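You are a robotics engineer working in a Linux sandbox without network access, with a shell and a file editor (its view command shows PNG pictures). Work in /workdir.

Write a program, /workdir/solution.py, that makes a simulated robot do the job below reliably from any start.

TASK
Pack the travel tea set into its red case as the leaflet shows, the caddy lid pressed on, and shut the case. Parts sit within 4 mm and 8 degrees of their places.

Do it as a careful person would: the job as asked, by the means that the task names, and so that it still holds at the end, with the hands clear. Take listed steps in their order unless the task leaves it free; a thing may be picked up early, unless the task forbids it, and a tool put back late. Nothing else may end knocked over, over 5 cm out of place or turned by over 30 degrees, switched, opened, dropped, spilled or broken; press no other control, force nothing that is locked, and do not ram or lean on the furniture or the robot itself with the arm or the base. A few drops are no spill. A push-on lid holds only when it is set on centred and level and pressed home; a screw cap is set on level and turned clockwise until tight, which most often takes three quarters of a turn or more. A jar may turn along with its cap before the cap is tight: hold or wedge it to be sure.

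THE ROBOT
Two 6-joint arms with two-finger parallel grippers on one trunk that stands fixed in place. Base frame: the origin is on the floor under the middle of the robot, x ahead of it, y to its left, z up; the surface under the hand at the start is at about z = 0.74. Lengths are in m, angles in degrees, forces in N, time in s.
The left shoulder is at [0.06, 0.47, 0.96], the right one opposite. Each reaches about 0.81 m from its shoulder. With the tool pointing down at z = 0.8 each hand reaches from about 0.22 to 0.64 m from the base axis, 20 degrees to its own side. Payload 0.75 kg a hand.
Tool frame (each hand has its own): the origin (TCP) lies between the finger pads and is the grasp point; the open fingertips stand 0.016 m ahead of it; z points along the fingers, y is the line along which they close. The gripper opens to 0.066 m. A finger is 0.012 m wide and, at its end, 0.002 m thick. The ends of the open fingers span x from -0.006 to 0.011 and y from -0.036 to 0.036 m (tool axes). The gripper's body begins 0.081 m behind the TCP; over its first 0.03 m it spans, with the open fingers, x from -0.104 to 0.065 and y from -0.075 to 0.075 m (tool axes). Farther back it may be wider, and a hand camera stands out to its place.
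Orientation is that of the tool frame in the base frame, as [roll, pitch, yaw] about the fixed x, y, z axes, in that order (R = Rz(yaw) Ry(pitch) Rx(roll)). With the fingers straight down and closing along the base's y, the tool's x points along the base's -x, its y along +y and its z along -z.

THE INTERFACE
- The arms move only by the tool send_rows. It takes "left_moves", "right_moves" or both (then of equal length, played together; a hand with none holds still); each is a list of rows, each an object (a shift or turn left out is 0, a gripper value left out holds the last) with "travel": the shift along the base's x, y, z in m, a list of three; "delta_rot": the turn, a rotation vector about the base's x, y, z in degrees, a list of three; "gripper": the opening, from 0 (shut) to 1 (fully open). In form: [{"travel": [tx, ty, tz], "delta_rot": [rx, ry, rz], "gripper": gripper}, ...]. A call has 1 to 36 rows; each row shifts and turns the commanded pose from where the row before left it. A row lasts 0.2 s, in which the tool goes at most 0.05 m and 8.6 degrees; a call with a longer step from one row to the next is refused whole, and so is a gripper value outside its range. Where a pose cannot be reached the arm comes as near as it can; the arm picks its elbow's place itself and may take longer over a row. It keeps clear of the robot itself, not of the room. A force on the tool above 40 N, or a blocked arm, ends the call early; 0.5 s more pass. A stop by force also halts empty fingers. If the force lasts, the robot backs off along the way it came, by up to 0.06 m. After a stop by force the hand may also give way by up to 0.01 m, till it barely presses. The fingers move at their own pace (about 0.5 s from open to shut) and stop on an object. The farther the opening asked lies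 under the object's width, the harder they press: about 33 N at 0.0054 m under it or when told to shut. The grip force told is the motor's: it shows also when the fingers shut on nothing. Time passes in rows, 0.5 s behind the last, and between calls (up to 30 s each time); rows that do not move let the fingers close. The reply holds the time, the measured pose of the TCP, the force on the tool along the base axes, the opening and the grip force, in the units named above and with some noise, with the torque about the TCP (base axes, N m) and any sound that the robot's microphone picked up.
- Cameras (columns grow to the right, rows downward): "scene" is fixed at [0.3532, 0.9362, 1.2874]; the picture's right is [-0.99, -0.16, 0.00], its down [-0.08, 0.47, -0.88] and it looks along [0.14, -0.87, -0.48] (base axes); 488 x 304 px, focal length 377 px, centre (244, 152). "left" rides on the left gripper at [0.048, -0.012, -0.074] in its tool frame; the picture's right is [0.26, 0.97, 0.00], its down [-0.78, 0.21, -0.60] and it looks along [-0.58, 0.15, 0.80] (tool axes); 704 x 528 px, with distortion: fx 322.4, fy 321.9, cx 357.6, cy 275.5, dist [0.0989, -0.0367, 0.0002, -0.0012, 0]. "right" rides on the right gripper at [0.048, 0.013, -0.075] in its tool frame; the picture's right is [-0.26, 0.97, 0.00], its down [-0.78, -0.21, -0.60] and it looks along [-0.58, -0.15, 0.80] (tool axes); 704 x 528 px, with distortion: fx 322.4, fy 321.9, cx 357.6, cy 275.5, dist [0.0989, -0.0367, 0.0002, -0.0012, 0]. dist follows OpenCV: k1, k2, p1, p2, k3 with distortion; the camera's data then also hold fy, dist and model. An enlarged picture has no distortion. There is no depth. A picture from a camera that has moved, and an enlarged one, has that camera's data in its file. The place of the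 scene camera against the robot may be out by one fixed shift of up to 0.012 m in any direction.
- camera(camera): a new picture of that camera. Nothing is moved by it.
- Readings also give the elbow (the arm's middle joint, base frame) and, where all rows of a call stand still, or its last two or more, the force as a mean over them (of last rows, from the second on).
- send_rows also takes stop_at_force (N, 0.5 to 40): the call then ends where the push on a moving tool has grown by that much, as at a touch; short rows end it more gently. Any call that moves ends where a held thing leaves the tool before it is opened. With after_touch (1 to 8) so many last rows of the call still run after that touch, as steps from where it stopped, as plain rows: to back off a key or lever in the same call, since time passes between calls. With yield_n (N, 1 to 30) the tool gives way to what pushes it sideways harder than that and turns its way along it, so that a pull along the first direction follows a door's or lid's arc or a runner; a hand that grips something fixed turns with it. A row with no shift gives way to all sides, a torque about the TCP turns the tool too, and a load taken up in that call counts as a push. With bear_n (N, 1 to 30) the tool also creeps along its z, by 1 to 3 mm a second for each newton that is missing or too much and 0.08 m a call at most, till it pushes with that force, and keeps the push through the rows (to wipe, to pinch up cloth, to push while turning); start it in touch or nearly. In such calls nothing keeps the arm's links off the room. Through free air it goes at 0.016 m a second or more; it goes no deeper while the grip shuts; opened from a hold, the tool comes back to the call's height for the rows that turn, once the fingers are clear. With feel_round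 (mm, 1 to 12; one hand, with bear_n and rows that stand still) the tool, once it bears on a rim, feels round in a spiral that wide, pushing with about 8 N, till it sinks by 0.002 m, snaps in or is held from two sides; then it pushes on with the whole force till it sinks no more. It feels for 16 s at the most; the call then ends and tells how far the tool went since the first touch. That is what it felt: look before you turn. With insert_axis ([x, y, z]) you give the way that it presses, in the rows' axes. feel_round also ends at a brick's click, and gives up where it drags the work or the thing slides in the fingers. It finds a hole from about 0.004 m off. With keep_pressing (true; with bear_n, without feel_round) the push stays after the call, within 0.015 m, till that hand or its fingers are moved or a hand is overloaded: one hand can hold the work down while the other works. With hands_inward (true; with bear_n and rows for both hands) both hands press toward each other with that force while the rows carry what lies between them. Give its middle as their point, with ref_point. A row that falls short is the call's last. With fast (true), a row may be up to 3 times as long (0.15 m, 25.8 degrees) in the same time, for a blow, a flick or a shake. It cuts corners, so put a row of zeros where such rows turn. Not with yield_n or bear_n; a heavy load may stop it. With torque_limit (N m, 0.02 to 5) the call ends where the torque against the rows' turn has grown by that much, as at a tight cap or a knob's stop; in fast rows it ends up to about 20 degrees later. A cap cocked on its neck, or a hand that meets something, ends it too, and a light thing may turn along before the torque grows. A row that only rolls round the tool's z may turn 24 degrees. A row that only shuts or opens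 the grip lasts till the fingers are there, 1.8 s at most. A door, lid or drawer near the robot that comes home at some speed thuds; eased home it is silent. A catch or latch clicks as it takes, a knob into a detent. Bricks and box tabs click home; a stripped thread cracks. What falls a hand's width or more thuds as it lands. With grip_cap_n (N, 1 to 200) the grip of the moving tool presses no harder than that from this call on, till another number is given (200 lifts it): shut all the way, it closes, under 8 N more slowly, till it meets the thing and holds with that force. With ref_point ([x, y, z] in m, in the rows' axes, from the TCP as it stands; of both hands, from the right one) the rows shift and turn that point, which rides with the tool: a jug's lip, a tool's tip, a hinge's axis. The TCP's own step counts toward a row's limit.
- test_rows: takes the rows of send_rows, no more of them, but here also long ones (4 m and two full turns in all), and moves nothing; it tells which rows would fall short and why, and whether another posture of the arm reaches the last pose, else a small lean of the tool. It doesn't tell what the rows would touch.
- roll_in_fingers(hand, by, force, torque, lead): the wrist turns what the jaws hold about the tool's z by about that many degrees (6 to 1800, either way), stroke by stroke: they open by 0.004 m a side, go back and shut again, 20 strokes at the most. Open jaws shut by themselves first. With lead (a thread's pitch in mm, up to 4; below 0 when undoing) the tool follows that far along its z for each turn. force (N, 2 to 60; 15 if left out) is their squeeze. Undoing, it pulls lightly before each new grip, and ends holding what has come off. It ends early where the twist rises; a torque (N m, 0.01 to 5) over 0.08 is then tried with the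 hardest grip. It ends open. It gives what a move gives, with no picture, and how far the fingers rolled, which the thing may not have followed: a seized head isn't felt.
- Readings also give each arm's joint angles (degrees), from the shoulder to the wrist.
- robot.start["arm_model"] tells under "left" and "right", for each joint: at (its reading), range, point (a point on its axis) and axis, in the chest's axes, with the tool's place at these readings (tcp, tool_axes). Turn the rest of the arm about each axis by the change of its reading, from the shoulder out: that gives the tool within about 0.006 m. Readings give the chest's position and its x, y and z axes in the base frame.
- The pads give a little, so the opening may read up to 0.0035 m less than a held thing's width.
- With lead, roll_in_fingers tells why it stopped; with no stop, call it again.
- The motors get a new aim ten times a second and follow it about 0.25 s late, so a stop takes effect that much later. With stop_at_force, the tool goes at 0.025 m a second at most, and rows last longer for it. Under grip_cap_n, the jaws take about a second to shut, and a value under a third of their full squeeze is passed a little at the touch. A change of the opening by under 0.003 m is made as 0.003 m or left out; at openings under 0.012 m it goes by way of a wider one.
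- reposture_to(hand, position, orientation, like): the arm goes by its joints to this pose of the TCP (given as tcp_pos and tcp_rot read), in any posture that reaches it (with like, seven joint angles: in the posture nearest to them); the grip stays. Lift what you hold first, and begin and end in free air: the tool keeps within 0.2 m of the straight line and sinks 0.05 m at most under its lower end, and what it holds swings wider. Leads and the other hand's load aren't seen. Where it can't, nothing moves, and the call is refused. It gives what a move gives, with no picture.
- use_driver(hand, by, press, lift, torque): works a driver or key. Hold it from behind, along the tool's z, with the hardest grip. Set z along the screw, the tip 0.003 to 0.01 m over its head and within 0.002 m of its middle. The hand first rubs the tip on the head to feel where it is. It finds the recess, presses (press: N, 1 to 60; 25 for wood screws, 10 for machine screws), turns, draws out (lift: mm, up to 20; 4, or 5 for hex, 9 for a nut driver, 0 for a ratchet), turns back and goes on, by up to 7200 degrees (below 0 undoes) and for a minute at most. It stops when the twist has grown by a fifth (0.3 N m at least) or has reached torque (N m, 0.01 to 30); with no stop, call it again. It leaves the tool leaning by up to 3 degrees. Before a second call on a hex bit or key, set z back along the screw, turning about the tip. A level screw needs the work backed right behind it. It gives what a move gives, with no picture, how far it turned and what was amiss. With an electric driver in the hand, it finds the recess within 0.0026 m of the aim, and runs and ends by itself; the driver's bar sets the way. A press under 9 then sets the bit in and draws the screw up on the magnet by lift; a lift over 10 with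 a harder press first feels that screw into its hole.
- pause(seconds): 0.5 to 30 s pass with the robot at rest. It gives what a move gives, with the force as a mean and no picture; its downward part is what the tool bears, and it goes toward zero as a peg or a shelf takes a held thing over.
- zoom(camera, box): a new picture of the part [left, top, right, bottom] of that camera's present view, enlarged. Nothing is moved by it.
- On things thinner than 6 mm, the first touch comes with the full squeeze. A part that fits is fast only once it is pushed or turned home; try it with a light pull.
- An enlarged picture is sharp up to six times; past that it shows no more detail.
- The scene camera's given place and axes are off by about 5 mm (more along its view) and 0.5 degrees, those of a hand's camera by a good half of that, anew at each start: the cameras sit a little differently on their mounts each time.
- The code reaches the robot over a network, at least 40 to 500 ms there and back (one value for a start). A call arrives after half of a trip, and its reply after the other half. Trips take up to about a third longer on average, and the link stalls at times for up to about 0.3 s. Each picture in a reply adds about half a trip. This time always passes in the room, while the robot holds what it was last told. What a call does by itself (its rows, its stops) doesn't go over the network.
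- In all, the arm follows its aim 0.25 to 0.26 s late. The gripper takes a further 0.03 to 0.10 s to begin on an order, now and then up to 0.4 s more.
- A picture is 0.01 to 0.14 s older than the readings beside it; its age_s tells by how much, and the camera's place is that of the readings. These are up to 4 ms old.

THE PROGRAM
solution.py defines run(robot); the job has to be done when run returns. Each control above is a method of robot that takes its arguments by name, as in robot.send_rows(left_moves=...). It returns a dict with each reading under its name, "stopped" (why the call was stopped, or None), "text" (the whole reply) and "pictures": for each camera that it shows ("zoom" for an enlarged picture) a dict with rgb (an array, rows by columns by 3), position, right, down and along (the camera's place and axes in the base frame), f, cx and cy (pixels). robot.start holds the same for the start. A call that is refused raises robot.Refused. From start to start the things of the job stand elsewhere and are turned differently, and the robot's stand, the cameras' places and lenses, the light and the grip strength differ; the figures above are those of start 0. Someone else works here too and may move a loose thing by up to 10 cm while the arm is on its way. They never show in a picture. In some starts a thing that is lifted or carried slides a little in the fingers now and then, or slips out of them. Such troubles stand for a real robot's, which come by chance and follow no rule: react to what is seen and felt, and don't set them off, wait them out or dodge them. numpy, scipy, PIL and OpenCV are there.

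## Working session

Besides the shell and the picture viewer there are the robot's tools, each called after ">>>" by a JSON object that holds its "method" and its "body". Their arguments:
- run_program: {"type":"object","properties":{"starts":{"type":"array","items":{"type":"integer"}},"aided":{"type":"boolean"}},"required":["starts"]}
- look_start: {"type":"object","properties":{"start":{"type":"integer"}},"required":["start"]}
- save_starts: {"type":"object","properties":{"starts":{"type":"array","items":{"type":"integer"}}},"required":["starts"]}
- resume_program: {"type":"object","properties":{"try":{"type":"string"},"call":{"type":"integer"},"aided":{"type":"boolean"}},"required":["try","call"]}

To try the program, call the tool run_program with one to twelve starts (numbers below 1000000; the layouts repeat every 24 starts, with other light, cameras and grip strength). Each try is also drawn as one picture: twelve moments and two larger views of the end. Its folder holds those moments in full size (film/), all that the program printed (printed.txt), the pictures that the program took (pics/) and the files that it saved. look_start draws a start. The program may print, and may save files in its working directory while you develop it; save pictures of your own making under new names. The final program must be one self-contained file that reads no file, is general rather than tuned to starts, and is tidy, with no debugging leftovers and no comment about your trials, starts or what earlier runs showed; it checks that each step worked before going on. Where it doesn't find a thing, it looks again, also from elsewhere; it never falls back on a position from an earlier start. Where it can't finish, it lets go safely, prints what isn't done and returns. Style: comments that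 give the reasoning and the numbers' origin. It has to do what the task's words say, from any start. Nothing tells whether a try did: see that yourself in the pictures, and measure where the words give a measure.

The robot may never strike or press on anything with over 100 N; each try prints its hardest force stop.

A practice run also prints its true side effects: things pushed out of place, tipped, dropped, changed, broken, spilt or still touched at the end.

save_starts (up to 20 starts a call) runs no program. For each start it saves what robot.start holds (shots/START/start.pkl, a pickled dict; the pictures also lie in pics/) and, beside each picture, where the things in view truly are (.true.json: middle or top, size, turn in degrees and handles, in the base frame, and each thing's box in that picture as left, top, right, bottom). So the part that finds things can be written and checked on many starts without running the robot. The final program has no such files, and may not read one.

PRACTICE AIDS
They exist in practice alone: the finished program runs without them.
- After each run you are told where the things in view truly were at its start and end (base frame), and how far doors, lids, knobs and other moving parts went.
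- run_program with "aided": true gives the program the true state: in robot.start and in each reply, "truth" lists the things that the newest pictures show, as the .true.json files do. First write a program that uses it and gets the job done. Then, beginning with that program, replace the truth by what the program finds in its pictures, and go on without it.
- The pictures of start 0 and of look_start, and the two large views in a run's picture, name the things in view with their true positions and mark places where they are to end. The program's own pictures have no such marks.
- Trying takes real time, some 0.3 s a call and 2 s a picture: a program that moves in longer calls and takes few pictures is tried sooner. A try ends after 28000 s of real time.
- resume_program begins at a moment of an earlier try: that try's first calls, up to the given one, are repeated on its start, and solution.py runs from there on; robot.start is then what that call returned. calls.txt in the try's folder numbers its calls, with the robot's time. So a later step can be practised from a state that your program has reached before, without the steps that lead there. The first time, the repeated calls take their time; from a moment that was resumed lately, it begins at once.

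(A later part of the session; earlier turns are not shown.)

```bash
cd /workdir; cat src/10_geometry.py src/20_things.py
```

```text
"""Packs the travel tea set into its case in the leaflet's order and shuts the case.

The arms' readings are several degrees off, while the seats leave about 1 mm of
play. So each arm first calibrates itself on the case's foam, whose cut-outs make
a good target. Parts are found by their colour and their rims, and each is seen
again just before it is gripped, in the fingers above its seat, and once released.

Lengths are in m and angles in radians. A pose is a 4 x 4 matrix in the base frame.
"""
import contextlib
import copy
import functools

import cv2
import numpy as np
from scipy.optimize import least_squares
from scipy.spatial.transform import Rotation

MM = 0.001
DEG = np.pi / 180
TABLE = 0.74
UP = np.array([0.0, 0.0, 1.0])


class Trouble(Exception):
    """A step did not work; the caller looks again and decides how to go on."""


# ---------------------------------------------------------------- poses

def turn(axis, angle):
    """Rotation matrices about the axis 'x', 'y' or 'z', for one angle or many."""
    angle = np.asarray(angle, float)
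    k = 'xyz'.index(axis)
    i, j = (k + 1) % 3, (k + 2) % 3
    matrix = np.zeros(angle.shape + (3, 3))
    matrix[..., k, k] = 1
    matrix[..., i, i] = matrix[..., j, j] = np.cos(angle)
    matrix[..., j, i] = np.sin(angle)
    matrix[..., i, j] = -np.sin(angle)
    return matrix


def frame(place=(0, 0, 0), rotation=np.eye(3)):
    """Poses from places and rotation matrices."""
    place = np.asarray(place, float)
    pose = np.zeros(np.broadcast_shapes(place.shape[:-1], rotation.shape[:-2]) + (4, 4))
    pose[..., :3, :3], pose[..., :3, 3], pose[..., 3, 3] = rotation, place, 1
    return pose


def upright(place, yaw=0.0):
    return frame(place, turn('z', yaw))


def yaw_of(pose):
    return np.arctan2(pose[..., 1, 0], pose[..., 0, 0])


def tilt_of(pose):
    return np.arccos(np.clip(pose[2, 2], -1, 1))


def wrap(angle, period=2 * np.pi):
    return (angle + period / 2) % period - period / 2


def norm(vectors):
    return np.sqrt(np.sum(np.square(vectors), axis=-1))


def inverse(pose):
    back = np.swapaxes(pose[..., :3, :3], -1, -2)
    return frame(-(back @ pose[..., :3, 3:])[..., 0], back)


def carry(pose, points):
    """Points (n x 3) given in a pose's frame, in the frame that the pose is given in."""
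    return points @ np.swapaxes(pose[..., :3, :3], -1, -2) + pose[..., None, :3, 3]


def shifted(pose, by):
    return frame(by) @ pose


def small_move(six):
    """Poses from a shift and a rotation vector."""
    six = np.asarray(six, float)
    return frame(six[..., :3], Rotation.from_rotvec(six[..., 3:]).as_matrix())


def as_six(pose):
    return np.concatenate([pose[..., :3, 3], Rotation.from_matrix(pose[..., :3, :3]).as_rotvec()], -1)


def straight(start, end, step):
    """Poses from after start up to end, evenly spaced; a turn counts by a lever of 0.2 m."""
    six = as_six(inverse(start) @ end)
    count = int(max(norm(six[:3]), 0.2 * norm(six[3:])) / step) + 1
    return start @ small_move(np.outer(np.arange(1, count + 1) / count, six))


def grid(*axes):
    """Every combination of the given values, one to a row."""
    return np.stack(np.meshgrid(*axes, indexing='ij'), -1).reshape(-1, len(axes)).astype(float)


def span(half, step):
    """Values from -half to half, zero among them."""
    count = int(round(half / step))
    return np.arange(-count, count + 1) * step


# ---------------------------------------------------------------- solids

class Solid:
    """A box, or a cylinder about its z axis, given by its middle's pose and half sizes."""

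    def __init__(self, pose, half, is_round=False):
        self.pose, self.half, self.is_round = pose, np.asarray(half, float), is_round

    @classmethod
    def between(cls, pose, low, high, is_round=False):
        low, high = np.array(low, float), np.array(high, float)
        return cls(pose @ frame((low + high) / 2), (high - low) / 2, is_round)

    def local(self, points):
        return (points - self.pose[:3, 3]) @ self.pose[:3, :3]

    def distance(self, points):
        """Distance to the surface, below zero inside."""
        inner = np.abs(self.local(points))
        if self.is_round:
            over = [np.hypot(inner[..., 0], inner[..., 1]) - self.half[0], inner[..., 2] - self.half[2]]
        else:
            over = [inner[..., k] - self.half[k] for k in range(3)]
        return np.sqrt(sum(np.maximum(o, 0) ** 2 for o in over)) + np.minimum(np.maximum.reduce(over), 0)

    def corners(self):
        if not self.is_round:
            return carry(self.pose, grid((-1, 1), (-1, 1), (-1, 1)) * self.half)
        angle, side = grid(np.arange(16) * np.pi / 8, (-1, 1)).T
        return carry(self.pose, np.c_[np.cos(angle), np.sin(angle), side] * self.half)

    def hides(self, eye, points):
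        """Whether the solid's box stands between the eye and each point."""
        start = self.local(eye)
        way = self.local(points) - start + 1e-9
        first, second = (-self.half - start) / way, (self.half - start) / way
        enter, leave = np.minimum(first, second).max(-1), np.maximum(first, second).min(-1)
        return (enter < leave) & (enter < 1) & (leave > 0)


# An outline is an array of edge samples: n x (point, direction along the edge, facing) x 3.
# An edge is only looked for from the side that it faces.

def circle(radius, z, at=(0, 0), overhang=None, count=48):
    """A level circle: a rim seen from above, or a line round a wall that overhangs it by that slope.

    Seen edge on, a rim's far half would fall on its near half, so it only counts from 8 degrees up.
    """
    angle = np.arange(count) * 2 * np.pi / count
    out = np.c_[np.cos(angle), np.sin(angle), 0 * angle]
    facing = UP + 0.14 * out if overhang is None else out - (overhang + 0.05) * UP
    return np.stack([radius * out + [*at, z], np.cross(UP, out), facing], 1)


def moved(outline, pose):
    return outline @ pose[:3, :3].T + np.outer((1, 0, 0), pose[:3, 3])


def line(start, end, step=4 * MM, facing=UP):
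    start, end = np.array(start, float), np.array(end, float)
    count = max(int(norm(end - start) / step), 3)
    points = start + (np.arange(count)[:, None] + 0.5) / count * (end - start)
    along = (end - start) / norm(end - start)
    return np.stack([points, np.tile(along, (count, 1)), np.tile(facing, (count, 1))], 1)


def rectangle(at, half, z, step, trim):
    """A level rectangle, run anticlockwise like a circle, without its corners."""
    signs = np.array([(-1, -1), (1, -1), (1, 1), (-1, 1), (-1, -1)])
    corners = np.c_[np.array(at) + signs * half, np.full(5, z)]
    sides = []
    for start, end in zip(corners, corners[1:]):
        cut = trim * (end - start) / norm(end - start)
        sides.append(line(start + cut, end - cut, step))
    return np.concatenate(sides)


# ---------------------------------------------------------------- the tea set
# All sizes were measured in enlarged pictures. The case's frame lies in the middle of the
# foam's top, x to the right as the leaflet draws it and y toward the hinge.

FOAM_TOP = TABLE + 30 * MM
FOAM_HALF = np.array([150, 105]) * MM
CASE_HALF = np.array([158, 113]) * MM
HINGE = np.array([0, 114, 2]) * MM
LID_DEPTH = 82 * MM
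LID_OPEN = 102 * DEG
HANDLE = np.array([0, -253, 27]) * MM       # the middle of its bar, from the hinge, lid shut

# Round holes as x, y, radius; slots as x, y, half length, half width.
HOLES = {name: np.array(size) * MM for name, size in {
    'teapot': (-98, 57.7, 28.25), 'jug': (-6, 57.7, 27.5), 'caddy': (84, 57.7, 25.7),
    'cup 1': (-108, -64.5, 24), 'cup 2': (-36, -64.5, 24),
    'cup 3': (36, -64.5, 24), 'cup 4': (108, -64.5, 24)}.items()}
SLOTS = {name: np.array(size) * MM for name, size in {
    'tongs': (-58, -4.4, 71.1, 9.05), 'scoop': (90, -4.4, 43.6, 15.05)}.items()}


def foam_outline():
    """The foam's edges, each run so that the bright foam lies to its right."""
    border = rectangle((0, 0), FOAM_HALF, 0, 12 * MM, 12 * MM)
    border[:, 1] *= -1
    return np.concatenate([circle(hole[2], 0, hole[:2], count=32) for hole in HOLES.values()]
                          + [rectangle(slot[:2], slot[2:4], 0, 6 * MM, 2 * MM) for slot in SLOTS.values()]
                          + [border])


FOAM_OUTLINE = foam_outline()


def lid_pose(case, angle):
    return case @ frame(HINGE, turn('x', -angle))


def lid_outline():
    """The twelve edges of the lid, each facing the way of either side that it bounds."""
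    half = np.r_[CASE_HALF, LID_DEPTH / 2]
    middle, axes = np.array([0, -HINGE[1], half[2]]), np.diag(half)
    return np.concatenate([line(middle + one * axes[i] + other * axes[j] - axes[3 - i - j],
                                middle + one * axes[i] + other * axes[j] + axes[3 - i - j], 12 * MM, one * axes[i])
                           for i in range(3) for j in range(3) if i != j for one in (-1, 1) for other in (-1, 1)])


def case_solids(case, angle=LID_OPEN):
    """The tray, then the hollow lid: four walls, its padded top and the handle."""
    x, y, wall, pad = CASE_HALF[0], -2 * CASE_HALF[1] - MM, 8 * MM, 58 * MM
    pieces = [((-x, y, 0), (wall - x, 0, LID_DEPTH)), ((x - wall, y, 0), (x, 0, LID_DEPTH)),
              ((-x, y, 0), (x, y + wall, LID_DEPTH)), ((-x, -wall, 0), (x, 0, LID_DEPTH)),
              ((-x, y, pad), (x, 0, LID_DEPTH)),
              (HANDLE - np.array([46, 5, 5]) * MM, HANDLE + np.array([46, 27, 5]) * MM)]
    tray = Solid.between(case, (*-CASE_HALF, TABLE - FOAM_TOP), (*CASE_HALF, HINGE[2]))
    return [tray] + [Solid.between(lid_pose(case, angle), *piece) for piece in pieces]


# Each part's hue: the logarithms of red and of blue over green, with the foam taken as white.
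HUES = {'tongs': (0.13, -0.2), 'scoop': (0.15, -0.3), 'teapot': (0.34, 0), 'basket': (-0.04, 0.16),
        'teapot lid': (0.27, 0.05), 'jug': (-0.02, 0.1), 'strainer': (0.18, -0.39), 'caddy': (-0.24, 0.02),
        'stopper': (-0.03, 0.17), 'caddy lid': (-0.19, -0.01), 'cup': (-0.23, 0.02)}

# The leaflet, an A3 sheet, leans back from its frame's x axis: half its width, its upper edge's y and z.
LEAFLET = np.array([210, 139, 263]) * MM


def leaflet_solid(pose):
    """The sheet with 1 cm to spare, and the room behind it."""
    sheet = pose @ frame((0, 0, 0), turn('x', np.arctan2(LEAFLET[2], LEAFLET[1])))
    return Solid.between(sheet, (-LEAFLET[0] - 0.01, -0.01, -0.15), (LEAFLET[0] + 0.01, norm(LEAFLET[1:]) + 0.01, 0.005))


class Part:
    """A part of the set. Its frame lies in the middle of its foot, turned like the case's once packed.

    Sizes are given in mm. shape lists stacked cylinders as (radius, top), or one bar as (half
    length, half width, top). rings lists circles as (radius, z) or (radius, z, overhang). grip
    is the fingertips' height and the width there. The part goes on the one below, or in the foam,
    with its foot at the height rise; it is then sunk into that by depth, with that much play.
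    """

    def __init__(self, name, shape, rings, grip, depth, play, below=None, rise=None, extra=()):
        self.name, self.kind, self.below = name, name.rstrip(' 1234'), below
        self.stack = below.stack if below else name
        self.shape = np.array(shape) * MM
        self.is_bar = self.shape.shape[1] == 3
        self.radius, self.half_width, self.height = self.shape[:, [0, -2, -1]].max(0)
        self.grip_z, self.width = np.array(grip) * MM
        self.depth, self.play = depth * MM, play * MM
        self.rims = [np.array(ring) * MM for ring in rings if len(ring) == 2]
        self.outline = np.concatenate([circle(ring[0] * MM, ring[1] * MM, (0, 0), *ring[2:]) for ring in rings]
                                      + list(extra))
        self.spout = None                   # its outline, if there is one
        self.period = 0.0                   # the least turn that leaves it looking the same
        self.offset = frame((0, 0, rise * MM) if below else (*{**HOLES, **SLOTS}[name][:2], -self.depth))
        self.is_tight = False               # whether it has to be pressed home
        self.snaps = False                  # whether that can be heard
        self.pose = None                    # None while it isn't known
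        self.lost_at = None                 # where it was last, if it has gone from there
        self.packed = self.snapped = False

    def solids(self, pose=None):
        pose = self.pose if pose is None else pose
        feet = np.r_[0, self.shape[:-1, -1]]
        solids = [Solid.between(pose, (-size[0], -size[-2], foot), (size[0], size[-2], size[-1]), not self.is_bar)
                  for size, foot in zip(self.shape, feet)]
        if self.spout is not None:
            solids.append(Solid.between(pose, self.spout[:, 0].min(0), self.spout[:, 0].max(0)))
        return solids

    def edges(self, sunk=False):
        """Its outline with the spout; sunk leaves out what its seat covers."""
        outline = self.outline if self.spout is None else np.r_[self.outline, self.spout]
        return outline[outline[:, 0, 2] >= sunk * self.depth]

    def corners(self, pose):
        return np.concatenate([solid.corners() for solid in self.solids(pose)])

    def seat(self, case):
        """Where it belongs: on the part below as that was last seen, else as the leaflet has it."""
        if self.below is None:
            return case @ self.offset
        return (self.below.pose if self.below.packed else self.below.seat(case)) @ self.offset


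def spout_outline(reach, z, slope, length, end_radius, root_radius):
    """A spout toward -y: its end face, and both sides, which only stand out from the pot if seen from above or behind."""
    end = frame((0, -reach * MM, z * MM), turn('x', (90 - slope) * DEG))
    sides = [line(*carry(end, np.array([(side * end_radius, 0, 0), (side * root_radius, 0, -length)]) * MM),
                  1.5 * MM, end[:3, 1]) for side in (-1, 1)]
    return np.concatenate([moved(circle(end_radius * MM, 0, count=24), end)] + sides)


def edge(start, end, facing=UP, step=4):
    return line(np.array(start) * MM, np.array(end) * MM, step * MM, facing)


def tongs_outline():
    """Two arms, 3 mm thick and 16 mm tall, joined by a block at the -x end."""
    edges = [edge((end, -5, 16), (end, 5, 16), step=1) for end in (-70, -50)]
    for side in (-1, 1):
        outward = (0, side, -0.15)
        edges += [edge((-70, side * 8, 16), (70, side * 8, 16)), edge((-50, side * 5, 16), (70, side * 5, 16)),
                  edge((-70, side * 8, 0), (70, side * 8, 0), outward)]
        edges += [edge((end, side * 8, 16), (end, side * 5, 16)) for end in (-70, 70)]
        edges += [edge((end, side * 8, 2), (end, side * 8, 14), outward, 2) for end in (-70, 70)]
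    return edges


def scoop_outline():
    """Half a pipe with a 3 mm wall, open upward."""
    edges = [edge((-42.5, y, 16), (42.5, y, 16)) for y in (-14, -11, 11, 14)]
    for end in (-1, 1):
        face = frame(np.array([end * 42.5, 0, 14]) * MM, turn('y', end * np.pi / 2))
        inner, outer = (moved(circle(radius * MM, 0, count=28), face) for radius in (11, 14))
        inner[:, 2] = UP
        edges += [ring[ring[:, 0, 2] < 15 * MM] for ring in (inner, outer)]
    return edges


def tea_set():
    """The parts, in the leaflet's order."""
    tongs = Part('tongs', [(70, 8, 16)], [], (8, 16), 7, 1.0, extra=tongs_outline())
    scoop = Part('scoop', [(42.5, 14, 16)], [], (8, 28), 7, 1.0, extra=scoop_outline())
    teapot = Part('teapot', [(27, 16), (30, 57)], [(27.2, 57.2), (23.6, 57.2), (25.3, 0, 0.25)], (35, 60), 16, 3)
    basket = Part('basket', [(22, 35), (27, 45)], [(27, 45), (20.5, 45), (27, 35.7, 0), (19.8, 1.3, 0.25)],
                  (38, 54), 35, 3, teapot, 22)
    pot_lid = Part('teapot lid', [(26, 10), (8.5, 23.5)], [(26, 9), (8.5, 22.5), (25.8, 7.5, 0)],
                   (14, 16), 7, 1.4, basket, 38)
    jug = Part('jug', [(28, 66)], [(28, 66), (25, 66), (28.1, 46, 0), (28.1, 40, 0), (25, 0, 0.1)], (50, 56), 16, 2)
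    strainer = Part('strainer', [(22, 14), (29, 24)], [(29, 24), (26, 24), (29, 14, 0)], (16, 58), 14, 5, jug, 52)
    caddy = Part('caddy', [(25, 48), (21.5, 60)],
                 [(21.5, 60), (19.4, 60), (25, 48, 0), (25.1, 43, 0), (25.1, 39.7, 0), (25, 0, 0)], (35, 50), 16, 0.7)
    stopper = Part('stopper', [(21.5, 9), (7, 21)], [(21.5, 9), (6, 21), (7, 9, 0)],
                   (13, 14), 7, 0.6, caddy, 53)
    caddy_lid = Part('caddy lid', [(25, 32)], [(25.2, 30.7), (16, 32), (13, 32), (25.2, 0, 0)], (20, 50), 12, 0.4, caddy, 48)
    cups = [Part(f'cup {k}', [(22, 14), (25, 36)], [(25, 36), (22.5, 36)], (24, 48), 16, 5)
            for k in (1, 2, 3, 4)]
    teapot.spout = spout_outline(39.3, 56.3, 66, 12, 3.9, 5)
    jug.spout = spout_outline(34.1, 63.9, 55, 7, 4.4, 5.6)
    tongs.period = teapot.period = jug.period = 2 * np.pi
    scoop.period = np.pi
    stopper.is_tight = caddy_lid.is_tight = caddy_lid.snaps = True
    return [tongs, scoop, teapot, basket, pot_lid, jug, strainer, caddy, stopper, caddy_lid, *cups]
```

```bash
cd /workdir; cat src/30_arm.py
```

```text
# ---------------------------------------------------------------- the arms
# Link lengths follow from arm_model. The six angles here are: the waist's heading, the upper
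# arm's pitch below level, the elbow's bend, the forearm's roll, the wrist's bend and its roll.

UPPER_ARM, FOREARM, WRIST_TO_TCP = 0.3058, 0.3000, 0.1997
FOOT_TO_SHOULDER = 0.127
TOOL_IN_WRIST = np.array([[0.0, 0, 1], [0, 1, 0], [-1, 0, 0]])
DOWN = np.diag([-1.0, 1, -1])
TIP = 16 * MM                               # the fingertips stand this far ahead of the TCP
PAD = np.array([3.9 * MM, 0, TIP])          # the middle between their edges, which are what grips
FULL_OPEN = 66 * MM
STIFFNESS = np.array([45, 260, 220, 80, 37, 10])    # N m per radian: the forces read, over the command's lead
MOST_TRIM = np.array([1.5, 1.7, 3, 1.5, 2, 1.5]) * DEG     # a greater lead would press with over 20 N on what is in the way

# The joints' ranges in those angles, less some room for corrections. The elbow and the wrist
# also stay off straight, where a small move of the tool needs a large one of the joints.
JOINT_LOW = np.array([-150, -150, 18, -120, 16, -168]) * DEG
JOINT_HIGH = np.array([150, -9.7, 150, 120, 122, 168]) * DEG

# What calibration finds for an arm, with the spread expected of it: the joints' zeros,
# the shift and tilt of the arm's foot, the shift and turn of the camera on its mount.
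ERROR_SPREAD = np.r_[np.array([1.5, 0.7, 0.7, 3, 2, 3]) * DEG,
                     1.5 * MM, 1.5 * MM, 0.5 * MM, 0.4 * DEG, 0.4 * DEG, 0.01 * DEG,
                     [3.5 * MM] * 3, [0.3 * DEG] * 3]


def lags(joints):
    """How far the command leads the joints: to carry the arm, and for friction whichever way they move.

    At the shoulder both grow with the wrist's distance. The figures are means over many moves.
    """
    reach = UPPER_ARM * np.cos(joints[1]) + FOREARM * np.cos(joints[1] + joints[2])
    return np.array([0, -2.4 * reach, -0.7, 0, 0.25, 0]) * DEG, np.array([0.1, 1.7 * reach, 0.35, 0.15, 0.1, 0]) * DEG


def tool_rotation(heading, tilt=0.0, lean=0.0):
    """Fingers down, swung toward the heading by tilt (about their closing line), then sideways by lean."""
    return turn('z', heading) @ turn('x', lean) @ turn('y', -np.asarray(tilt)) @ DOWN


def finger_corners(opening, side, levels):
    """Corners of one finger's cross-sections, at the given distances behind its tip."""
    levels = np.asarray(levels) * MM
    steps = np.array([0, 56, 66, 74, 90]) * MM

    def taper(*values):
        return np.interp(levels, steps, values) * MM

    xs = taper(-1.2, -21.3, -24, -24, -20), taper(8.9, 27.3, 31, 28, 20)
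    ys = taper(0, 3, 3, 3, 3), taper(2.5, 24, 26, 26, 26)
    return np.concatenate([np.c_[x, side * (opening / 2 + y), TIP - levels] for x in xs for y in ys])


def hand_balls(opening):
    """The hand as balls (x, y, z, radius) in the tool's frame, measured in side views."""
    balls = []
    for side in (-1, 1):
        corners = finger_corners(opening, side, (0, 9, 19, 30, 43, 56, 70)).reshape(4, -1, 3)
        points = np.concatenate([*corners, (corners[1] + corners[3]) / 2])
        balls.append(np.c_[points, np.zeros(len(points))])
    rail = grid((-16, 12), span(63, 21), (-87,), (18,))
    housing = grid((-90, -66, -42), (-7, 7), (-118,), (22,))
    others = np.array([(55, 13, -84, 14), (55, -13, -84, 14), (36, 0, -88, 16),
                       (-6, 0, -125, 34), (0, 0, -157, 34), (0, 0, -195, 30)])
    return np.concatenate(balls + [rail * MM, housing * MM, others * MM])


class Arm:
    """One arm: its calibrated geometry, and moves that allow for the joints' friction."""

    def __init__(self, robot, side):
        self.robot, self.side = robot, side
        self.outward = 1 if side == 'left' else -1
        start = robot.start
        self.shoulder = np.add(start['arm_model'][side]['point'][1], start['chest position'])
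        self.errors = np.zeros(len(ERROR_SPREAD))
        self.read(start)
        self.mount = inverse(self.tool) @ camera_pose(start['pictures'][side])
        self.lens = Lens(start['pictures'][side])
        self.white = np.zeros(3)            # the logarithms of the foam's colour in this camera
        self.trim = np.zeros(6)             # what the command's lead was last seen to lack
        self.aim = self.resting(self.joints)    # the commanded pose, as joint angles
        self.held = None                    # the part in the fingers,
        self.hold = None                    # its pose in the tool's frame,
        self.width = 0.0                    # and its width where it is held
        self.heard = ''                     # the sounds during its moves

    # -- geometry; errors = 0 gives the poses that the robot reads and is commanded in

    def root(self, errors):
        foot = frame(self.shoulder - FOOT_TO_SHOULDER * UP)
        return foot @ small_move(errors[6:12]) @ frame(FOOT_TO_SHOULDER * UP)

    def links(self, joints, errors):
        """Poses of the forearm, at the elbow, and of the tool."""
        q = np.moveaxis(joints + errors[:6], -1, 0)
        upper = turn('z', q[0]) @ turn('y', q[1])
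        forearm = self.root(errors) @ frame(UPPER_ARM * upper[..., 0], upper @ turn('y', q[2]))
        wrist = turn('x', q[3]) @ turn('y', q[4]) @ turn('x', q[5]) @ TOOL_IN_WRIST
        return forearm, forearm @ frame([FOREARM, 0, 0] + WRIST_TO_TCP * wrist[..., 2], wrist)

    def joints_for(self, tool, errors=None):
        """Joint angles, elbow up, for tool poses. Out of reach, the elbow comes out straight."""
        errors = self.errors if errors is None else errors
        tool = inverse(self.root(errors)) @ tool
        x, y, z = np.moveaxis(tool[..., :3, 3] - WRIST_TO_TCP * tool[..., :3, 2], -1, 0)
        far = np.clip(np.sqrt(x * x + y * y + z * z), 0.05, UPPER_ARM + FOREARM - 1e-6)
        waist = np.arctan2(y, x)
        pitch = -np.arctan2(z, np.hypot(x, y)) - np.arccos(
            (UPPER_ARM ** 2 + far ** 2 - FOREARM ** 2) / (2 * UPPER_ARM * far))
        elbow = np.arccos((far ** 2 - UPPER_ARM ** 2 - FOREARM ** 2) / (2 * UPPER_ARM * FOREARM))
        w = turn('y', -pitch - elbow) @ turn('z', -waist) @ tool[..., :3, :3] @ TOOL_IN_WRIST.T
        return np.stack([waist, pitch, elbow, np.arctan2(w[..., 1, 0], -w[..., 2, 0]),
                         np.arccos(np.clip(w[..., 0, 0], -1, 1)),
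                         np.arctan2(w[..., 0, 1], w[..., 0, 2])], -1) - errors[:6]

    def leeway(self, tools):
        """How far the tightest joint stays from its limit; below zero a pose is out of reach."""
        joints = self.joints_for(tools)
        return np.minimum(joints - JOINT_LOW, JOINT_HIGH - joints).min(-1)

    def eye_at(self, joints, errors):
        """The camera's pose: x to the picture's right, y down, z along the view."""
        mount = frame(errors[12:15]) @ self.mount @ small_move(np.r_[0, 0, 0, errors[15:18]])
        return self.links(joints, errors)[1] @ mount

    @property
    def tool(self):
        return self.links(self.joints, self.errors)[1]

    @property
    def eye(self):
        return self.eye_at(self.joints, self.errors)

    def clearance(self, tools, solids, opening, load=None):
        """For each tool pose, the least gap from hand, forearm and load (points) to the solids."""
        balls = hand_balls(opening)
        if load is not None:
            balls = np.r_[balls, np.c_[load, np.zeros(len(load))]]
        along = grid(np.linspace(0, FOREARM, 11), (0,), (0,))
        forearm = self.links(self.joints_for(tools), self.errors)[0]
        points = np.concatenate([carry(tools, balls[:, :3]), carry(forearm, along)], 1)
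        radii = np.r_[balls[:, 3], np.full(len(along), 28 * MM)]
        gaps = np.full(points.shape[:2], 0.05)      # more room than this is of no interest
        sizes = np.broadcast_to(radii, gaps.shape)
        for solid in solids:
            corners = solid.corners()
            near = np.all((points > corners.min(0) - 0.085) & (points < corners.max(0) + 0.085), -1)
            gaps[near] = np.minimum(gaps[near], solid.distance(points[near]) - sizes[near])
        # Only fingers and load may come down to the table.
        body = radii > 0
        return np.minimum(gaps.min(1), (points[:, body, 2] - radii[body]).min(1) - TABLE)

    # -- motion

    def read(self, reply):
        rotation = Rotation.from_euler('xyz', reply[self.side + '_tcp_rot'], degrees=True).as_matrix()
        self.joints = self.joints_for(frame(reply[self.side + '_tcp_pos'], rotation), 0 * self.errors)
        self.opening = reply[self.side + '_opening']
        self.squeeze = reply[self.side + '_finger_force']
        self.force = np.array(reply[self.side + '_force'])  #DEV

    def resting(self, joints):
        """The command under which the joints stay at these angles."""
        return joints + lags(joints)[0] + self.trim

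    def send(self, aims, opening=None, pace=1.0, **options):
        """Commands the joint angles in turn."""
        poses = self.links(np.array([self.aim, *aims]), 0 * self.errors)[1]
        rows = []
        for before, after in zip(poses, poses[1:]):
            travel = after[:3, 3] - before[:3, 3]
            swing = Rotation.from_matrix(after[:3, :3] @ before[:3, :3].T).as_rotvec(degrees=True)
            count = int(max(norm(travel) / 0.049, norm(swing) / 8.5) / pace) + 1   # a row's limits
            rows += [{'travel': (travel / count).tolist(), 'delta_rot': (swing / count).tolist()}
                     for _ in range(count)]
        if opening is not None:
            rows[0]['gripper'] = float(np.clip(opening / FULL_OPEN, 0, 1))
        for first in range(0, len(rows), 36):
            try:
                reply = self.robot.send_rows(**{self.side + '_moves': rows[first:first + 36]}, **options)
            except self.robot.Refused as refusal:
                raise Trouble(f'the {self.side} arm refused a move: {refusal}') from None
            self.read(reply)
            self.heard += ''.join(line for line in reply['text'].splitlines() if line.startswith('heard'))
            if reply['stopped'] or 'out of reach' in reply['text']:
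                # A stop makes the measured pose the command, and the arm has sagged some way since.
                self.trim = np.zeros(6)
                self.aim = self.joints + (0.5 if reply['stopped'] else 1) * lags(self.joints)[0]
                raise Trouble(f'the {self.side} arm: {reply["stopped"] or "fell short"}')
        self.aim = np.array(aims[-1])

    def drive(self, path, opening=None, pace=1.0, free=True, **options):
        """Takes the joints through a list of angles; free says that the move ends out of touch.

        Each joint is commanded ahead by its friction's lag. That lead is taken back at the end,
        or the joint would creep on for seconds.
        """
        last, way, aims = self.joints, np.zeros(6), []
        for joints in path:
            moves = np.abs(joints - last) > 0.02 * DEG
            way, last = np.where(moves, np.sign(joints - last), way), np.where(moves, joints, last)
            aims.append(self.resting(joints) + way * lags(joints)[1])
        self.send(aims + [aims[-1], aims[-1], self.resting(path[-1])], opening, pace, **options)
        if free:
            self.trim = np.clip(self.trim + np.clip(path[-1] - self.joints, -DEG, DEG), -MOST_TRIM, MOST_TRIM)

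    def reckon(self):
        """Rows are relative, so the commanded pose is only reckoned. A trim that lasts shows the error in that."""
        self.aim, self.trim = self.aim - 0.3 * self.trim, 0.7 * self.trim

    def follow(self, tools, opening=None, pace=1.0, free=True, **options):
        self.drive(self.joints_for(np.reshape(tools, (-1, 4, 4))), opening, pace, free, **options)

    def glide(self, tool, step=8 * MM, free=True, **options):
        """Moves in a straight line, by one step in 0.2 s."""
        self.follow(straight(self.tool, tool, step), free=free, **options)

    def place_of(self, point):
        return carry(self.tool, np.array([point]))[0]

    def settle(self, tool, tolerance):
        """Glides to a pose, and on till the fingertips are there."""
        for _ in range(4):
            self.glide(tool)
            if norm(self.place_of(PAD) - carry(tool, PAD[None])[0]) < tolerance:
                break
        if _ > 1: note('settle', _, (self.place_of(PAD) - carry(tool, PAD[None])[0]) / MM)  #DEV

    def nudge(self, by):
        """Shifts the command itself."""
        exact = 0 * self.errors
        self.send([self.joints_for(shifted(self.links(self.aim, exact)[1], by), exact)])

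    def lower(self, point, goal, step, slack):
        """Lowers a point of the tool's frame to the goal, steering it sideways after each step.

        Going one way only, the joints follow to within 1 mm. It ends early once the command has
        gone on by slack without the tool. Returns the height that is left.
        """
        behind = 0.0
        for _ in range(40):
            off = goal - self.place_of(point)
            TRACE.append(off)  #DEV
            if off[2] > -0.4 * MM or behind > slack:
                break
            down = min(step, 0.5 * MM - 0.7 * off[2])
            self.nudge((*np.clip(0.6 * off[:2], -MM, MM), -down))
            sunk = goal[2] - self.place_of(point)[2] - off[2]
            behind = behind + down - sunk if sunk < 0.5 * down else 0.0
        trace()  #DEV
        return -off[2]

    def touch_down(self, point, goal):
        """Lowers a point of the tool's frame until it bears on something at about the goal."""
        self.lower(point, goal + 2 * MM * UP, 4 * MM, 16 * MM)
        self.lower(point, goal - 3 * MM * UP, 1.5 * MM, 2 * MM)

    def bear_down(self, joints, force):
        """Commands so far past these joint angles that the fingertips push straight down with that force."""
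        tools = self.links(joints + np.r_[np.zeros((1, 6)), 1e-4 * np.eye(6)], self.errors)[1]
        heights = carry(tools, PAD[None])[:, 0, 2]
        self.send([self.resting(joints) + force * (heights[0] - heights[1:]) / 1e-4 / STIFFNESS])

    def relax(self):
        """Takes back whatever the arm presses with."""
        self.send([self.resting(self.joints)])

    def set_fingers(self, opening, **options):
        self.send([self.aim, self.aim], opening, **options)
```

```bash
cd /workdir; cat src/40_vision.py src/50_finding.py
```

```text
# ---------------------------------------------------------------- pictures

class Lens:
    def __init__(self, picture):
        self.focal = np.array([picture['f'], picture.get('fy', picture['f'])])
        self.centre = np.array([picture['cx'], picture['cy']]) - 0.5     # from pixel edges to indices
        self.distortion = np.array(picture.get('dist', np.zeros(5)), float)
        self.shape = picture['rgb'].shape[:2]

    def pixels(self, points):
        """Where points in the camera's frame appear."""
        depth = np.maximum(points[..., 2], 2 * MM)
        x, y = points[..., 0] / depth, points[..., 1] / depth
        k1, k2, p1, p2, k3 = self.distortion
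        r2 = np.minimum(x * x + y * y, 2.2)     # the formula only holds up to the picture's corners
        gain = 1 + r2 * (k1 + r2 * (k2 + r2 * k3))
        near_x, near_y = np.clip(x, -1.5, 1.5), np.clip(y, -1.5, 1.5)
        return np.stack([x * gain + 2 * p1 * near_x * near_y + p2 * (r2 + 2 * near_x ** 2),
                         y * gain + 2 * p2 * near_x * near_y + p1 * (r2 + 2 * near_y ** 2)],
                        -1) * self.focal + self.centre

    def free_of(self, bodies):
        """A mask of the pixels that none of these convex bodies (their corners) covers."""
        mask = np.ones(self.shape, np.uint8)
        for corners in bodies:
            ahead, behind = corners[corners[:, 2] >= 5 * MM], corners[corners[:, 2] < 5 * MM]
            if len(ahead) == 0:
                continue
            # What lies behind the camera is cut off.
            share = (ahead[:, None, 2:] - 5 * MM) / (ahead[:, None, 2:] - behind[:, 2:])
            cuts = (ahead[:, None] + share * (behind - ahead[:, None])).reshape(-1, 3)
            hull = cv2.convexHull(np.round(self.pixels(np.r_[ahead, cuts])).astype(np.int32))
            cv2.fillConvexPoly(mask, hull, 0)
        return cv2.erode(mask, np.ones((7, 7), np.uint8), borderValue=0)


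def camera_pose(picture):
    axes = np.c_[picture['right'], picture['down'], picture['along']]
    return frame(picture['position'], Rotation.from_matrix(axes).as_matrix())


def sample(image, pixels):
    """The image's values at the pixels; zero outside it."""
    flat = pixels.reshape(-1, 2).astype(np.float32)
    padded = np.resize(flat, (-(-len(flat) // 1000), 1000, 2))      # remap takes a map of limited sides
    values = cv2.remap(image, padded, None, cv2.INTER_LINEAR)
    return values.reshape(-1, *image.shape[2:])[:len(flat)].reshape(pixels.shape[:-1] + image.shape[2:])


def strength(change, signed):
    """How strong an edge is; signed, only one that gets brighter counts."""
    return change[..., 1] if signed else norm(change) / np.sqrt(3)


def finger_bodies(arm):
    """The two fingers' corners in the frame of the hand's camera."""
    to_eye = inverse(arm.eye) @ arm.tool
    return [carry(to_eye, finger_corners(arm.opening, side, levels))
            for side in (-1, 1) for levels in ((-0.5, 56), (56, 66, 74))]


class View:
    """A new picture from a hand's camera, with the calibrated pose that it was taken from."""

    def __init__(self, arm):
        picture = arm.robot.camera(camera=arm.side)['pictures'][arm.side]
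        # The arm creeps on after a move, so its pose is taken from the picture's own data.
        arm.joints = arm.joints_for(camera_pose(picture) @ inverse(arm.mount), 0 * arm.errors)
        self.arm, self.lens, self.joints = arm, arm.lens, arm.joints
        self.eye, self.tool = arm.eye, arm.tool
        self.fingers = finger_bodies(arm)
        self.free = self.lens.free_of(self.fingers)
        if arm.held:
            arm.held.pose = self.tool @ arm.hold
        # Edges are judged by ratios, which are the same in light and in shade. The 12 grey
        # levels keep the grain of dark places down.
        self.image = cv2.GaussianBlur(np.asarray(picture['rgb'], np.float32), (0, 0), 0.9) + 12

    def pixels(self, points):
        return self.lens.pixels((points - self.eye[:3, 3]) @ self.eye[:3, :3])

    def mask(self, solids):
        """From now on, leaves out what these solids and the fingers cover."""
        to_eye = inverse(self.eye)
        self.free = self.lens.free_of(self.fingers + [carry(to_eye, solid.corners()) for solid in solids])
        return self

    def colours(self, points):
        """The logarithms of the colours at those of the points that can be seen."""
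        pixels = self.pixels(points)
        return np.log(sample(self.image, pixels)[sample(self.free, pixels) > 0])

    def trace(self, outline, pose):
        """An outline's pixels, the unit normals there, and which of its samples can be seen."""
        back = np.swapaxes(pose[..., :3, :3], -1, -2)
        points = carry(pose, outline[:, 0])
        pixels = self.pixels(points)
        along = self.pixels(points + 1e-4 * outline[:, 1] @ back) - pixels
        normals = along[..., ::-1] * [-1, 1] / (norm(along)[..., None] + 1e-12)
        faces = np.sum((self.eye[:3, 3] - points) * (outline[:, 2] @ back), -1) > 0
        return pixels, normals, faces & (sample(self.free, pixels) > 0)

    def change(self, pixels, normals, width):
        """By what share each colour changes across each pixel.

        The pixels come in rows, each of which is held against its mean brightness.
        """
        after, before = (sample(self.image, pixels + side * width * normals) for side in (1, -1))
        return 2 * (after - before) / (np.mean(after + before, -2, keepdims=True) + 1)

    def edges_near(self, outline, pose, reach, signed):
        """Looks across the outline, up to reach pixels, for the strongest edge at each sample."""
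        pixels, normals, seen = self.trace(outline, pose)
        offsets = span(reach + 0.5, 0.5)
        # Five probes side by side, over 3 mm of the edge, even out the grain.
        abreast = self.pixels(carry(pose, outline[:, 0] + span(1.4, 0.7)[:, None, None] * MM * outline[:, 1]))
        probes = abreast[:, :, None] + offsets[:, None] * normals[:, None]
        steps = strength(self.change(probes, normals[:, None], 1.0).mean(0), signed) * sample(self.free, probes[2])
        best = np.argmax(steps * (1 - 0.4 * (offsets / offsets[-1]) ** 2), 1)
        inner = np.clip(best, 1, len(offsets) - 2)
        before, peak, after = (steps[np.arange(len(best)), inner + k] for k in (-1, 0, 1))
        offset = offsets[inner] + 0.25 * np.clip((before - after) / (before - 2 * peak + after - 1e-9), -2, 2)
        found = seen & (best == inner) & (peak > 0.035)     # above the grain
        return pixels + offset[:, None] * normals, normals, found, seen


class Fit:
    """An outline laid on the edges in some views: its pose, and how many samples bear it out.

    spread tells how far the pose may be from the guess, along and about the guess's own axes.
    """

    def __init__(self, views, outline, guess, spread, reaches=(4, 3, 2), signed=False):
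        six, spread = np.zeros(6), np.array(spread, float)
        for reach in reaches:
            edges = [view.edges_near(outline, guess @ small_move(six), reach, signed) for view in views]
            for _ in range(3):              # Gauss-Newton steps in which stray edges count for little
                poses = guess @ small_move(six + np.r_[np.zeros((1, 6)), 1e-5 * np.eye(6)])
                gaps = np.concatenate([
                    np.sum((view.pixels(carry(poses, outline[found, 0])) - at[found]) * normals[found], -1)
                    for view, (at, normals, found, _) in zip(views, edges)], 1)
                slopes = (gaps[1:] - gaps[0]) / 1e-5
                weighted = slopes / (1 + (gaps[0] / (0.25 * reach)) ** 2)
                # Doubt is the pose's covariance if each sample were a pixel off.
                self.doubt = np.linalg.inv(weighted @ slopes.T + np.diag(spread ** -2))
                six -= self.doubt @ (weighted @ gaps[0] + six / spread ** 2)
        self.pose = guess @ small_move(six)
        self.seen = sum(int(edge[3].sum()) for edge in edges)
        # An edge bears the outline out if it lies within a pixel of it, or 0.4 mm from close by.
        nearest = min(norm(view.eye[:3, 3] - self.pose[:3, 3]) for view in views)
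        self.hits = int(np.sum(np.abs(gaps[0]) < max(0.9, 0.4 * MM * views[0].lens.focal[0] / nearest)))
        self.share = self.hits / max(self.seen, 1)


def ranked(views, outline, poses, width):
    """Many poses, first those in which the outline lies on the most edges, give or take width pixels."""
    total, count = np.zeros(len(poses)), np.zeros(len(poses))
    for view in views:
        for first in range(0, len(poses), 1500):
            some = slice(first, first + 1500)
            pixels, normals, seen = view.trace(outline, poses[some])
            steps = strength(view.change(pixels[..., None, :], normals[..., None, :], width), False)[..., 0]
            total[some] += np.sum(seen * steps / (steps + 0.15), 1)
            count[some] += seen.sum(1)
    return poses[np.argsort(-total / (count + 0.3 * len(outline)))]


def locate(views, outline, poses, width, spread):
    """The best fit from any of the likeliest poses; a single start may take a rim's one side for the other."""
    fits, guesses = [], ranked(views, outline[::2], poses, width)[:200]
    while len(guesses) and len(fits) < 3 + 9 // len(views) and not (fits and fits[-1].share > 0.8):
        fits.append(Fit(views, outline, guesses[0], spread, (width + 1.5, 2.5, 2)))
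        points = carry(guesses, outline[::8, 0])
        guesses = guesses[norm(points - points[0]).max(1) > 1.6 * MM]       # closer ones would end the same
    return max(fits, key=lambda fit: fit.hits)


class Chart:
    """A level patch of the room, onto which pictures are drawn as seen from straight above."""

    def __init__(self, low, high, cell):
        self.cell = cell
        xs, ys = (np.arange(low[k], high[k], cell) for k in (0, 1))
        self.places = grid(xs, ys).reshape(len(xs), len(ys), 2)

    def draw(self, view, z):
        """The logarithms of the view's colours at height z, and where they could be seen."""
        pixels = view.pixels(np.dstack([self.places, np.full(self.places.shape[:2], z)])).astype(np.float32)
        return (np.log(cv2.remap(view.image, pixels, None, cv2.INTER_LINEAR, borderMode=cv2.BORDER_REPLICATE)),
                cv2.remap(view.free, pixels, None, cv2.INTER_NEAREST).astype(np.float32))

    def edges(self, views, z):
        """The views' edges at height z, added up: cosine and sine of twice their bearing, and the weight.

        Only edges that truly lie at that height fall on the same cells in all views.
        """
        total = np.zeros((3, *self.places.shape[:2]), np.float32)
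        for view in views:
            colours, seen = self.draw(view, z)
            dy, dx = (cv2.Sobel(colours, -1, *order, scale=1 / 8) for order in ((1, 0), (0, 1)))
            xx, yy, xy = (cv2.transform(product, np.ones((1, 3)) / 3) for product in (dx * dx, dy * dy, dx * dy))
            height = view.eye[2, 3] - z
            far = np.hypot(norm(self.places - view.eye[:2, 3]), height)
            weight = seen * np.minimum(1, 0.25 * height / far ** 2) ** 2    # less where pixels are coarse
            total += weight * np.array([xx - yy, 2 * xy, xx + yy + 0.002]) / (xx + yy + 0.002)
        return total

    def kernel(self, outline, values=1):
        """A level outline as a kernel for correlate, which then gives a mean over its samples."""
        half = int(np.abs(outline[:, 0, :2]).max() / self.cell) + 2
        kernel = np.zeros((2 * half + 1, 2 * half + 1))
        np.add.at(kernel, tuple((np.round(outline[:, 0, :2] / self.cell).astype(int) + half).T), values)
        return kernel / len(outline)

    def match(self, edges, outline):
        """For a level outline laid on each cell: how well the edges follow it, from -1 to 1."""
        bearing = 2 * np.arctan2(outline[:, 1, 0], -outline[:, 1, 1])
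        cos, sin, weight = (correlate(layer, self.kernel(outline, values))
                            for layer, values in zip(edges, (np.cos(bearing), np.sin(bearing), 1)))
        return (cos + sin) / (weight + 0.25)

    def peaks(self, score, count):
        """The cells of the highest peaks."""
        tops = np.where(score == cv2.dilate(score, np.ones((15, 15))), score, -1)
        return list(zip(*np.unravel_index(np.argsort(-tops, None)[:count], score.shape)))


def correlate(layer, kernel):
    return cv2.filter2D(layer.astype(np.float32), -1, kernel.astype(np.float32), borderType=cv2.BORDER_CONSTANT)


# ---------------------------------------------------------------- finding the case

ANY_POSE = [0.03] * 3 + [8 * DEG] * 3       # a spread that covers an uncalibrated camera


def foam_pattern(places):
    """1 on the bright foam, -1 in its cut-outs and on the red rim, 0 beyond the case."""
    foam = np.all(np.abs(places) < FOAM_HALF, -1)
    for hole in HOLES.values():
        foam &= norm(places - hole[:2]) > hole[2]
    for slot in SLOTS.values():
        foam &= np.any(np.abs(places - slot[:2]) > slot[2:4], -1)
    return (2.0 * foam - 1) * np.all(np.abs(places) < CASE_HALF, -1)


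def search_case(view):
    """Looks for the foam all over a view. Returns the likeliest fits, the best first."""
    chart = Chart((0.1, -0.6), (1.0, 0.6), 4 * MM)
    colours, seen = chart.draw(view, FOAM_TOP)
    around = cv2.GaussianBlur(colours[..., 1] * seen, (0, 0), 7) / (cv2.GaussianBlur(seen, (0, 0), 7) + 1e-3)
    contrast = np.tanh((colours[..., 1] - around) / 0.15) * seen
    side = span(0.196, chart.cell)
    offsets = grid(side, side).reshape(len(side), len(side), 2)
    guesses = []
    for yaw in np.arange(0, 360, 5) * DEG:
        score = correlate(contrast, foam_pattern(offsets @ turn('z', yaw)[:2, :2]))
        guesses.append((score.max(), yaw, *chart.places.reshape(-1, 2)[score.argmax()]))
    fits = [Fit([view], FOAM_OUTLINE, upright((x, y, FOAM_TOP), yaw), ANY_POSE,
                (widest, widest, 10, 8, 5, 3, 3), signed=True)
            for _, yaw, x, y in sorted(guesses, reverse=True)[:5] for widest in (10, 20)]
    return sorted(fits, key=lambda fit: -fit.hits)



def foam_colour(view, case):
    """The logarithms of the foam's colour in a view that shows it."""
    places = grid(span(FOAM_HALF[0], 0.01), span(FOAM_HALF[1], 0.01), (0,))
    return np.median(view.colours(carry(case, places[foam_pattern(places[:, :2]) > 0])), 0)


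# ---------------------------------------------------------------- finding the other things

STANDING = [0.01, 0.01, 1 * MM, 0.1 * DEG, 0.1 * DEG, 5 * DEG]     # the spread of a thing on a known level


def search_leaflet(views):
    """The pose in which the leaflet covers the most paper in all views, or None."""
    chart = Chart((0.4, -1.0), (1.25, 1.0), 6 * MM)
    rows = []
    for share in np.linspace(0.02, 0.98, 5):
        row = line(LEAFLET * (-1, share, share), LEAFLET * (1, share, share), chart.cell)
        paper = 0
        for view in views:
            colours, seen = chart.draw(view, TABLE + row[0, 0, 2])
            colours -= view.arm.white
            # Paper is bluer than foam and wood by 0.15 or more, and twice as bright as the walls.
            white = np.minimum((colours[..., 2] - colours[..., 0] - 0.06) / 0.04, (colours[..., 2] + 0.35) / 0.1)
            paper += seen * np.tanh(cv2.morphologyEx(white, cv2.MORPH_CLOSE, np.ones((9, 9))))     # over the print
        rows.append((row, paper))
    yaws = np.arange(-180, 0, 2) * DEG
    scores = np.array([sum(correlate(paper, chart.kernel(moved(row, upright((0, 0, 0), yaw)))) for row, paper in rows)
                       for yaw in yaws])
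    corners = LEAFLET * [(-1, 0, 0), (1, 0, 0), (1, 1, 1), (-1, 1, 1)]
    outline = np.concatenate([line(corners[k], corners[k - 1], 0.01) for k in range(4)])
    fit = max((Fit(views, outline, upright((*chart.places[i, j], TABLE), yaws[scores[:, i, j].argmax()]),
                   STANDING, (20, 20, 14, 8, 5), signed=True) for i, j in chart.peaks(scores.max(0), 4)),
              key=lambda fit: fit.hits)
    note('leaflet', scores.max() / 5, fit.hits, fit.share, fit.pose[:3, 3] / MM, yaw_of(fit.pose) / DEG)  #DEV
    return fit.pose if fit.hits > 60 and fit.share > 0.35 else None


def search_table(views):
    """The table's top as a solid: the rectangle that takes in the most wood and the least else."""
    chart = Chart((0.05, -0.9), (1.2, 0.72), 4 * MM)
    wood = np.zeros(chart.places.shape[:2], np.float32)
    for view in views:
        colours, seen = chart.draw(view, TABLE)
        warmth = colours[..., 0] - colours[..., 2]
        central = (seen > 0) & np.all(np.abs(chart.places - (0.55, 0)) < (0.2, 0.55), -1)
        if central.sum() > 1000:            # red over blue is 0.25 lower on walls and floor
            wood += seen * np.tanh((warmth - np.median(warmth[central]) + 0.125) / 0.04)

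    def best_run(values):
        sums = np.r_[0, np.cumsum(values - 1e-3)]
        end = np.argmax(sums - np.minimum.accumulate(sums))
        return slice(np.argmin(sums[:end + 1]), end)

    tops = []
    for yaw in span(10, 0.5) * DEG:
        turned = sample(wood, ((chart.places @ turn('z', -yaw)[:2, :2] - chart.places[0, 0]) / chart.cell)[..., ::-1])
        xs = slice(len(wood) // 3, len(wood) * 2 // 3)
        for _ in range(2):
            ys = best_run(turned[xs].sum(0))
            xs = best_run(turned[:, ys].sum(1))
        low, high = chart.places[xs.start, ys.start], chart.places[xs.stop - 1, ys.stop - 1]
        tops.append((turned[xs, ys].sum(), Solid.between(upright((0, 0, TABLE), yaw), (*low, -1), (*high, 1))))
    return max(tops, key=lambda top: top[0])[1]


def walls_round(table):
    """Walls stand 2 cm off the table's edges; all but the robot's side are taken to have one."""
    x, y = table.half[:2] + 15 * MM
    return [Solid.between(table.pose, (*low, -1), (*high, 1))
            for low, high in (((x, -2), (2, 2)), ((-2, y), (2, 2)), ((-2, -2), (2, -y)))]


def off_colour(views, part, pose, points=None):
    """How far the hue seen at that pose is from the part's: all over it, or at some of its points."""
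    if points is None:
        widest = part.shape[part.shape[:, 0].argmax()]
        points = grid(span(0.7, 0.14), span(0.7, 0.14), (0.5, 0.7, 0.9)) * widest[[0, -2, -1]]
    colours = np.concatenate([view.colours(carry(pose, points)) - view.arm.white for view in views])
    if len(colours) == 0:
        return 1.0
    return norm(np.median(colours[:, ::2] - colours[:, 1:2], 0) - HUES[part.kind])


def search_parts(views, parts, chart, floor):
    """Poses in which such parts may stand on that floor, as (score, part, pose)."""
    edges_at = functools.cache(lambda z: chart.edges(views, floor + z))
    finds = []
    for part in parts:
        if part.is_bar:
            top, yaws = part.outline[part.outline[:, 0, 2] >= part.height], np.arange(0, 180, 3) * DEG
            scores = np.array([chart.match(edges_at(part.height), moved(top, upright((0, 0, 0), yaw))) for yaw in yaws])
        else:
            yaws = [0.0]
            scores = np.average([[chart.match(edges_at(z), circle(radius, 0, count=128))] for radius, z in part.rims],
                                0, [radius for radius, _ in part.rims])
        for i, j in chart.peaks(scores.max(0), 14):
            pose = upright((*chart.places[i, j], floor), yaws[scores[:, i, j].argmax()])
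            # Gloss shifts a hue by up to 0.1; those of different stuffs lie 0.2 or more apart.
            finds.append((scores[:, i, j].max() - 2 * max(off_colour(views, part, pose) - 0.08, 0), part, pose))
    return [find for find in finds if find[0] > 0.2]


def turned_to_spout(views, part, pose):
    """The pose, turned so that the spout's outline lies on edges and has the part's own colour within it."""
    poses = pose @ upright((0, 0, 0), np.arange(360) * DEG)
    within = (part.spout[:, 0] + part.spout[:, 0].mean(0)) / 2
    off = np.array([off_colour(views, part, pose, within) for pose in poses])
    return ranked(views, part.spout, poses[off < off.min() + 0.2], 1.5)[0]


def fit_standing(views, part, guess, afresh=True):
    """Fits a part that stands upright near the guess; afresh, it may be any way round."""
    outline = part.outline
    nearest = min(norm(view.eye[:3, 3] - guess[:3, 3]) for view in views)
    width = np.clip(1.5 * MM * views[0].lens.focal[0] / nearest, 1, 4)
    shifts = span(6 * MM, 1.5 * MM)
    if part.is_bar:
        across = small_move(grid((0,), shifts, (0,), (0,), (0,), span(6, 1.5) * DEG))
        guess = locate(views, outline, guess @ across, width, STANDING).pose
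        # Only the ends tell how far along the bar lies, and which way round.
        along = small_move(grid(span(28 if afresh else 8, 1) * MM, (0,), (0,), (0,), (0,), (0, afresh * np.pi)))
        guess = ranked(views, outline[np.abs(outline[:, 1, 0]) < 0.5], guess @ along, 1.5)[0]
    else:
        guess = locate(views, outline, guess @ frame(grid(shifts, shifts, (0,))), width, STANDING).pose
    if afresh and part.spout is not None:
        guess = turned_to_spout(views, part, guess)
    return Fit(views, part.edges(), guess, STANDING, (3, 2))


def fit_askew(views, part, outline, guess):
    """Fits a part near the guess that may stand proud, slant or, if it is a bar, have rolled."""
    if part.is_bar:
        pivot, slants = frame(part.height / 2 * UP), (span(40, 10), span(4, 2), span(5, 2.5))
    else:
        pivot, slants = frame(part.rims[0][1] * UP), (span(30, 5), span(30, 5), np.zeros(1))
    moves = small_move(grid(*[span(4, 2) * MM] * 3, *[slant * DEG for slant in slants]))
    return locate(views, outline, guess @ pivot @ moves @ inverse(pivot), 2, [2 * MM] * 3 + [3 * DEG] * 3)
```

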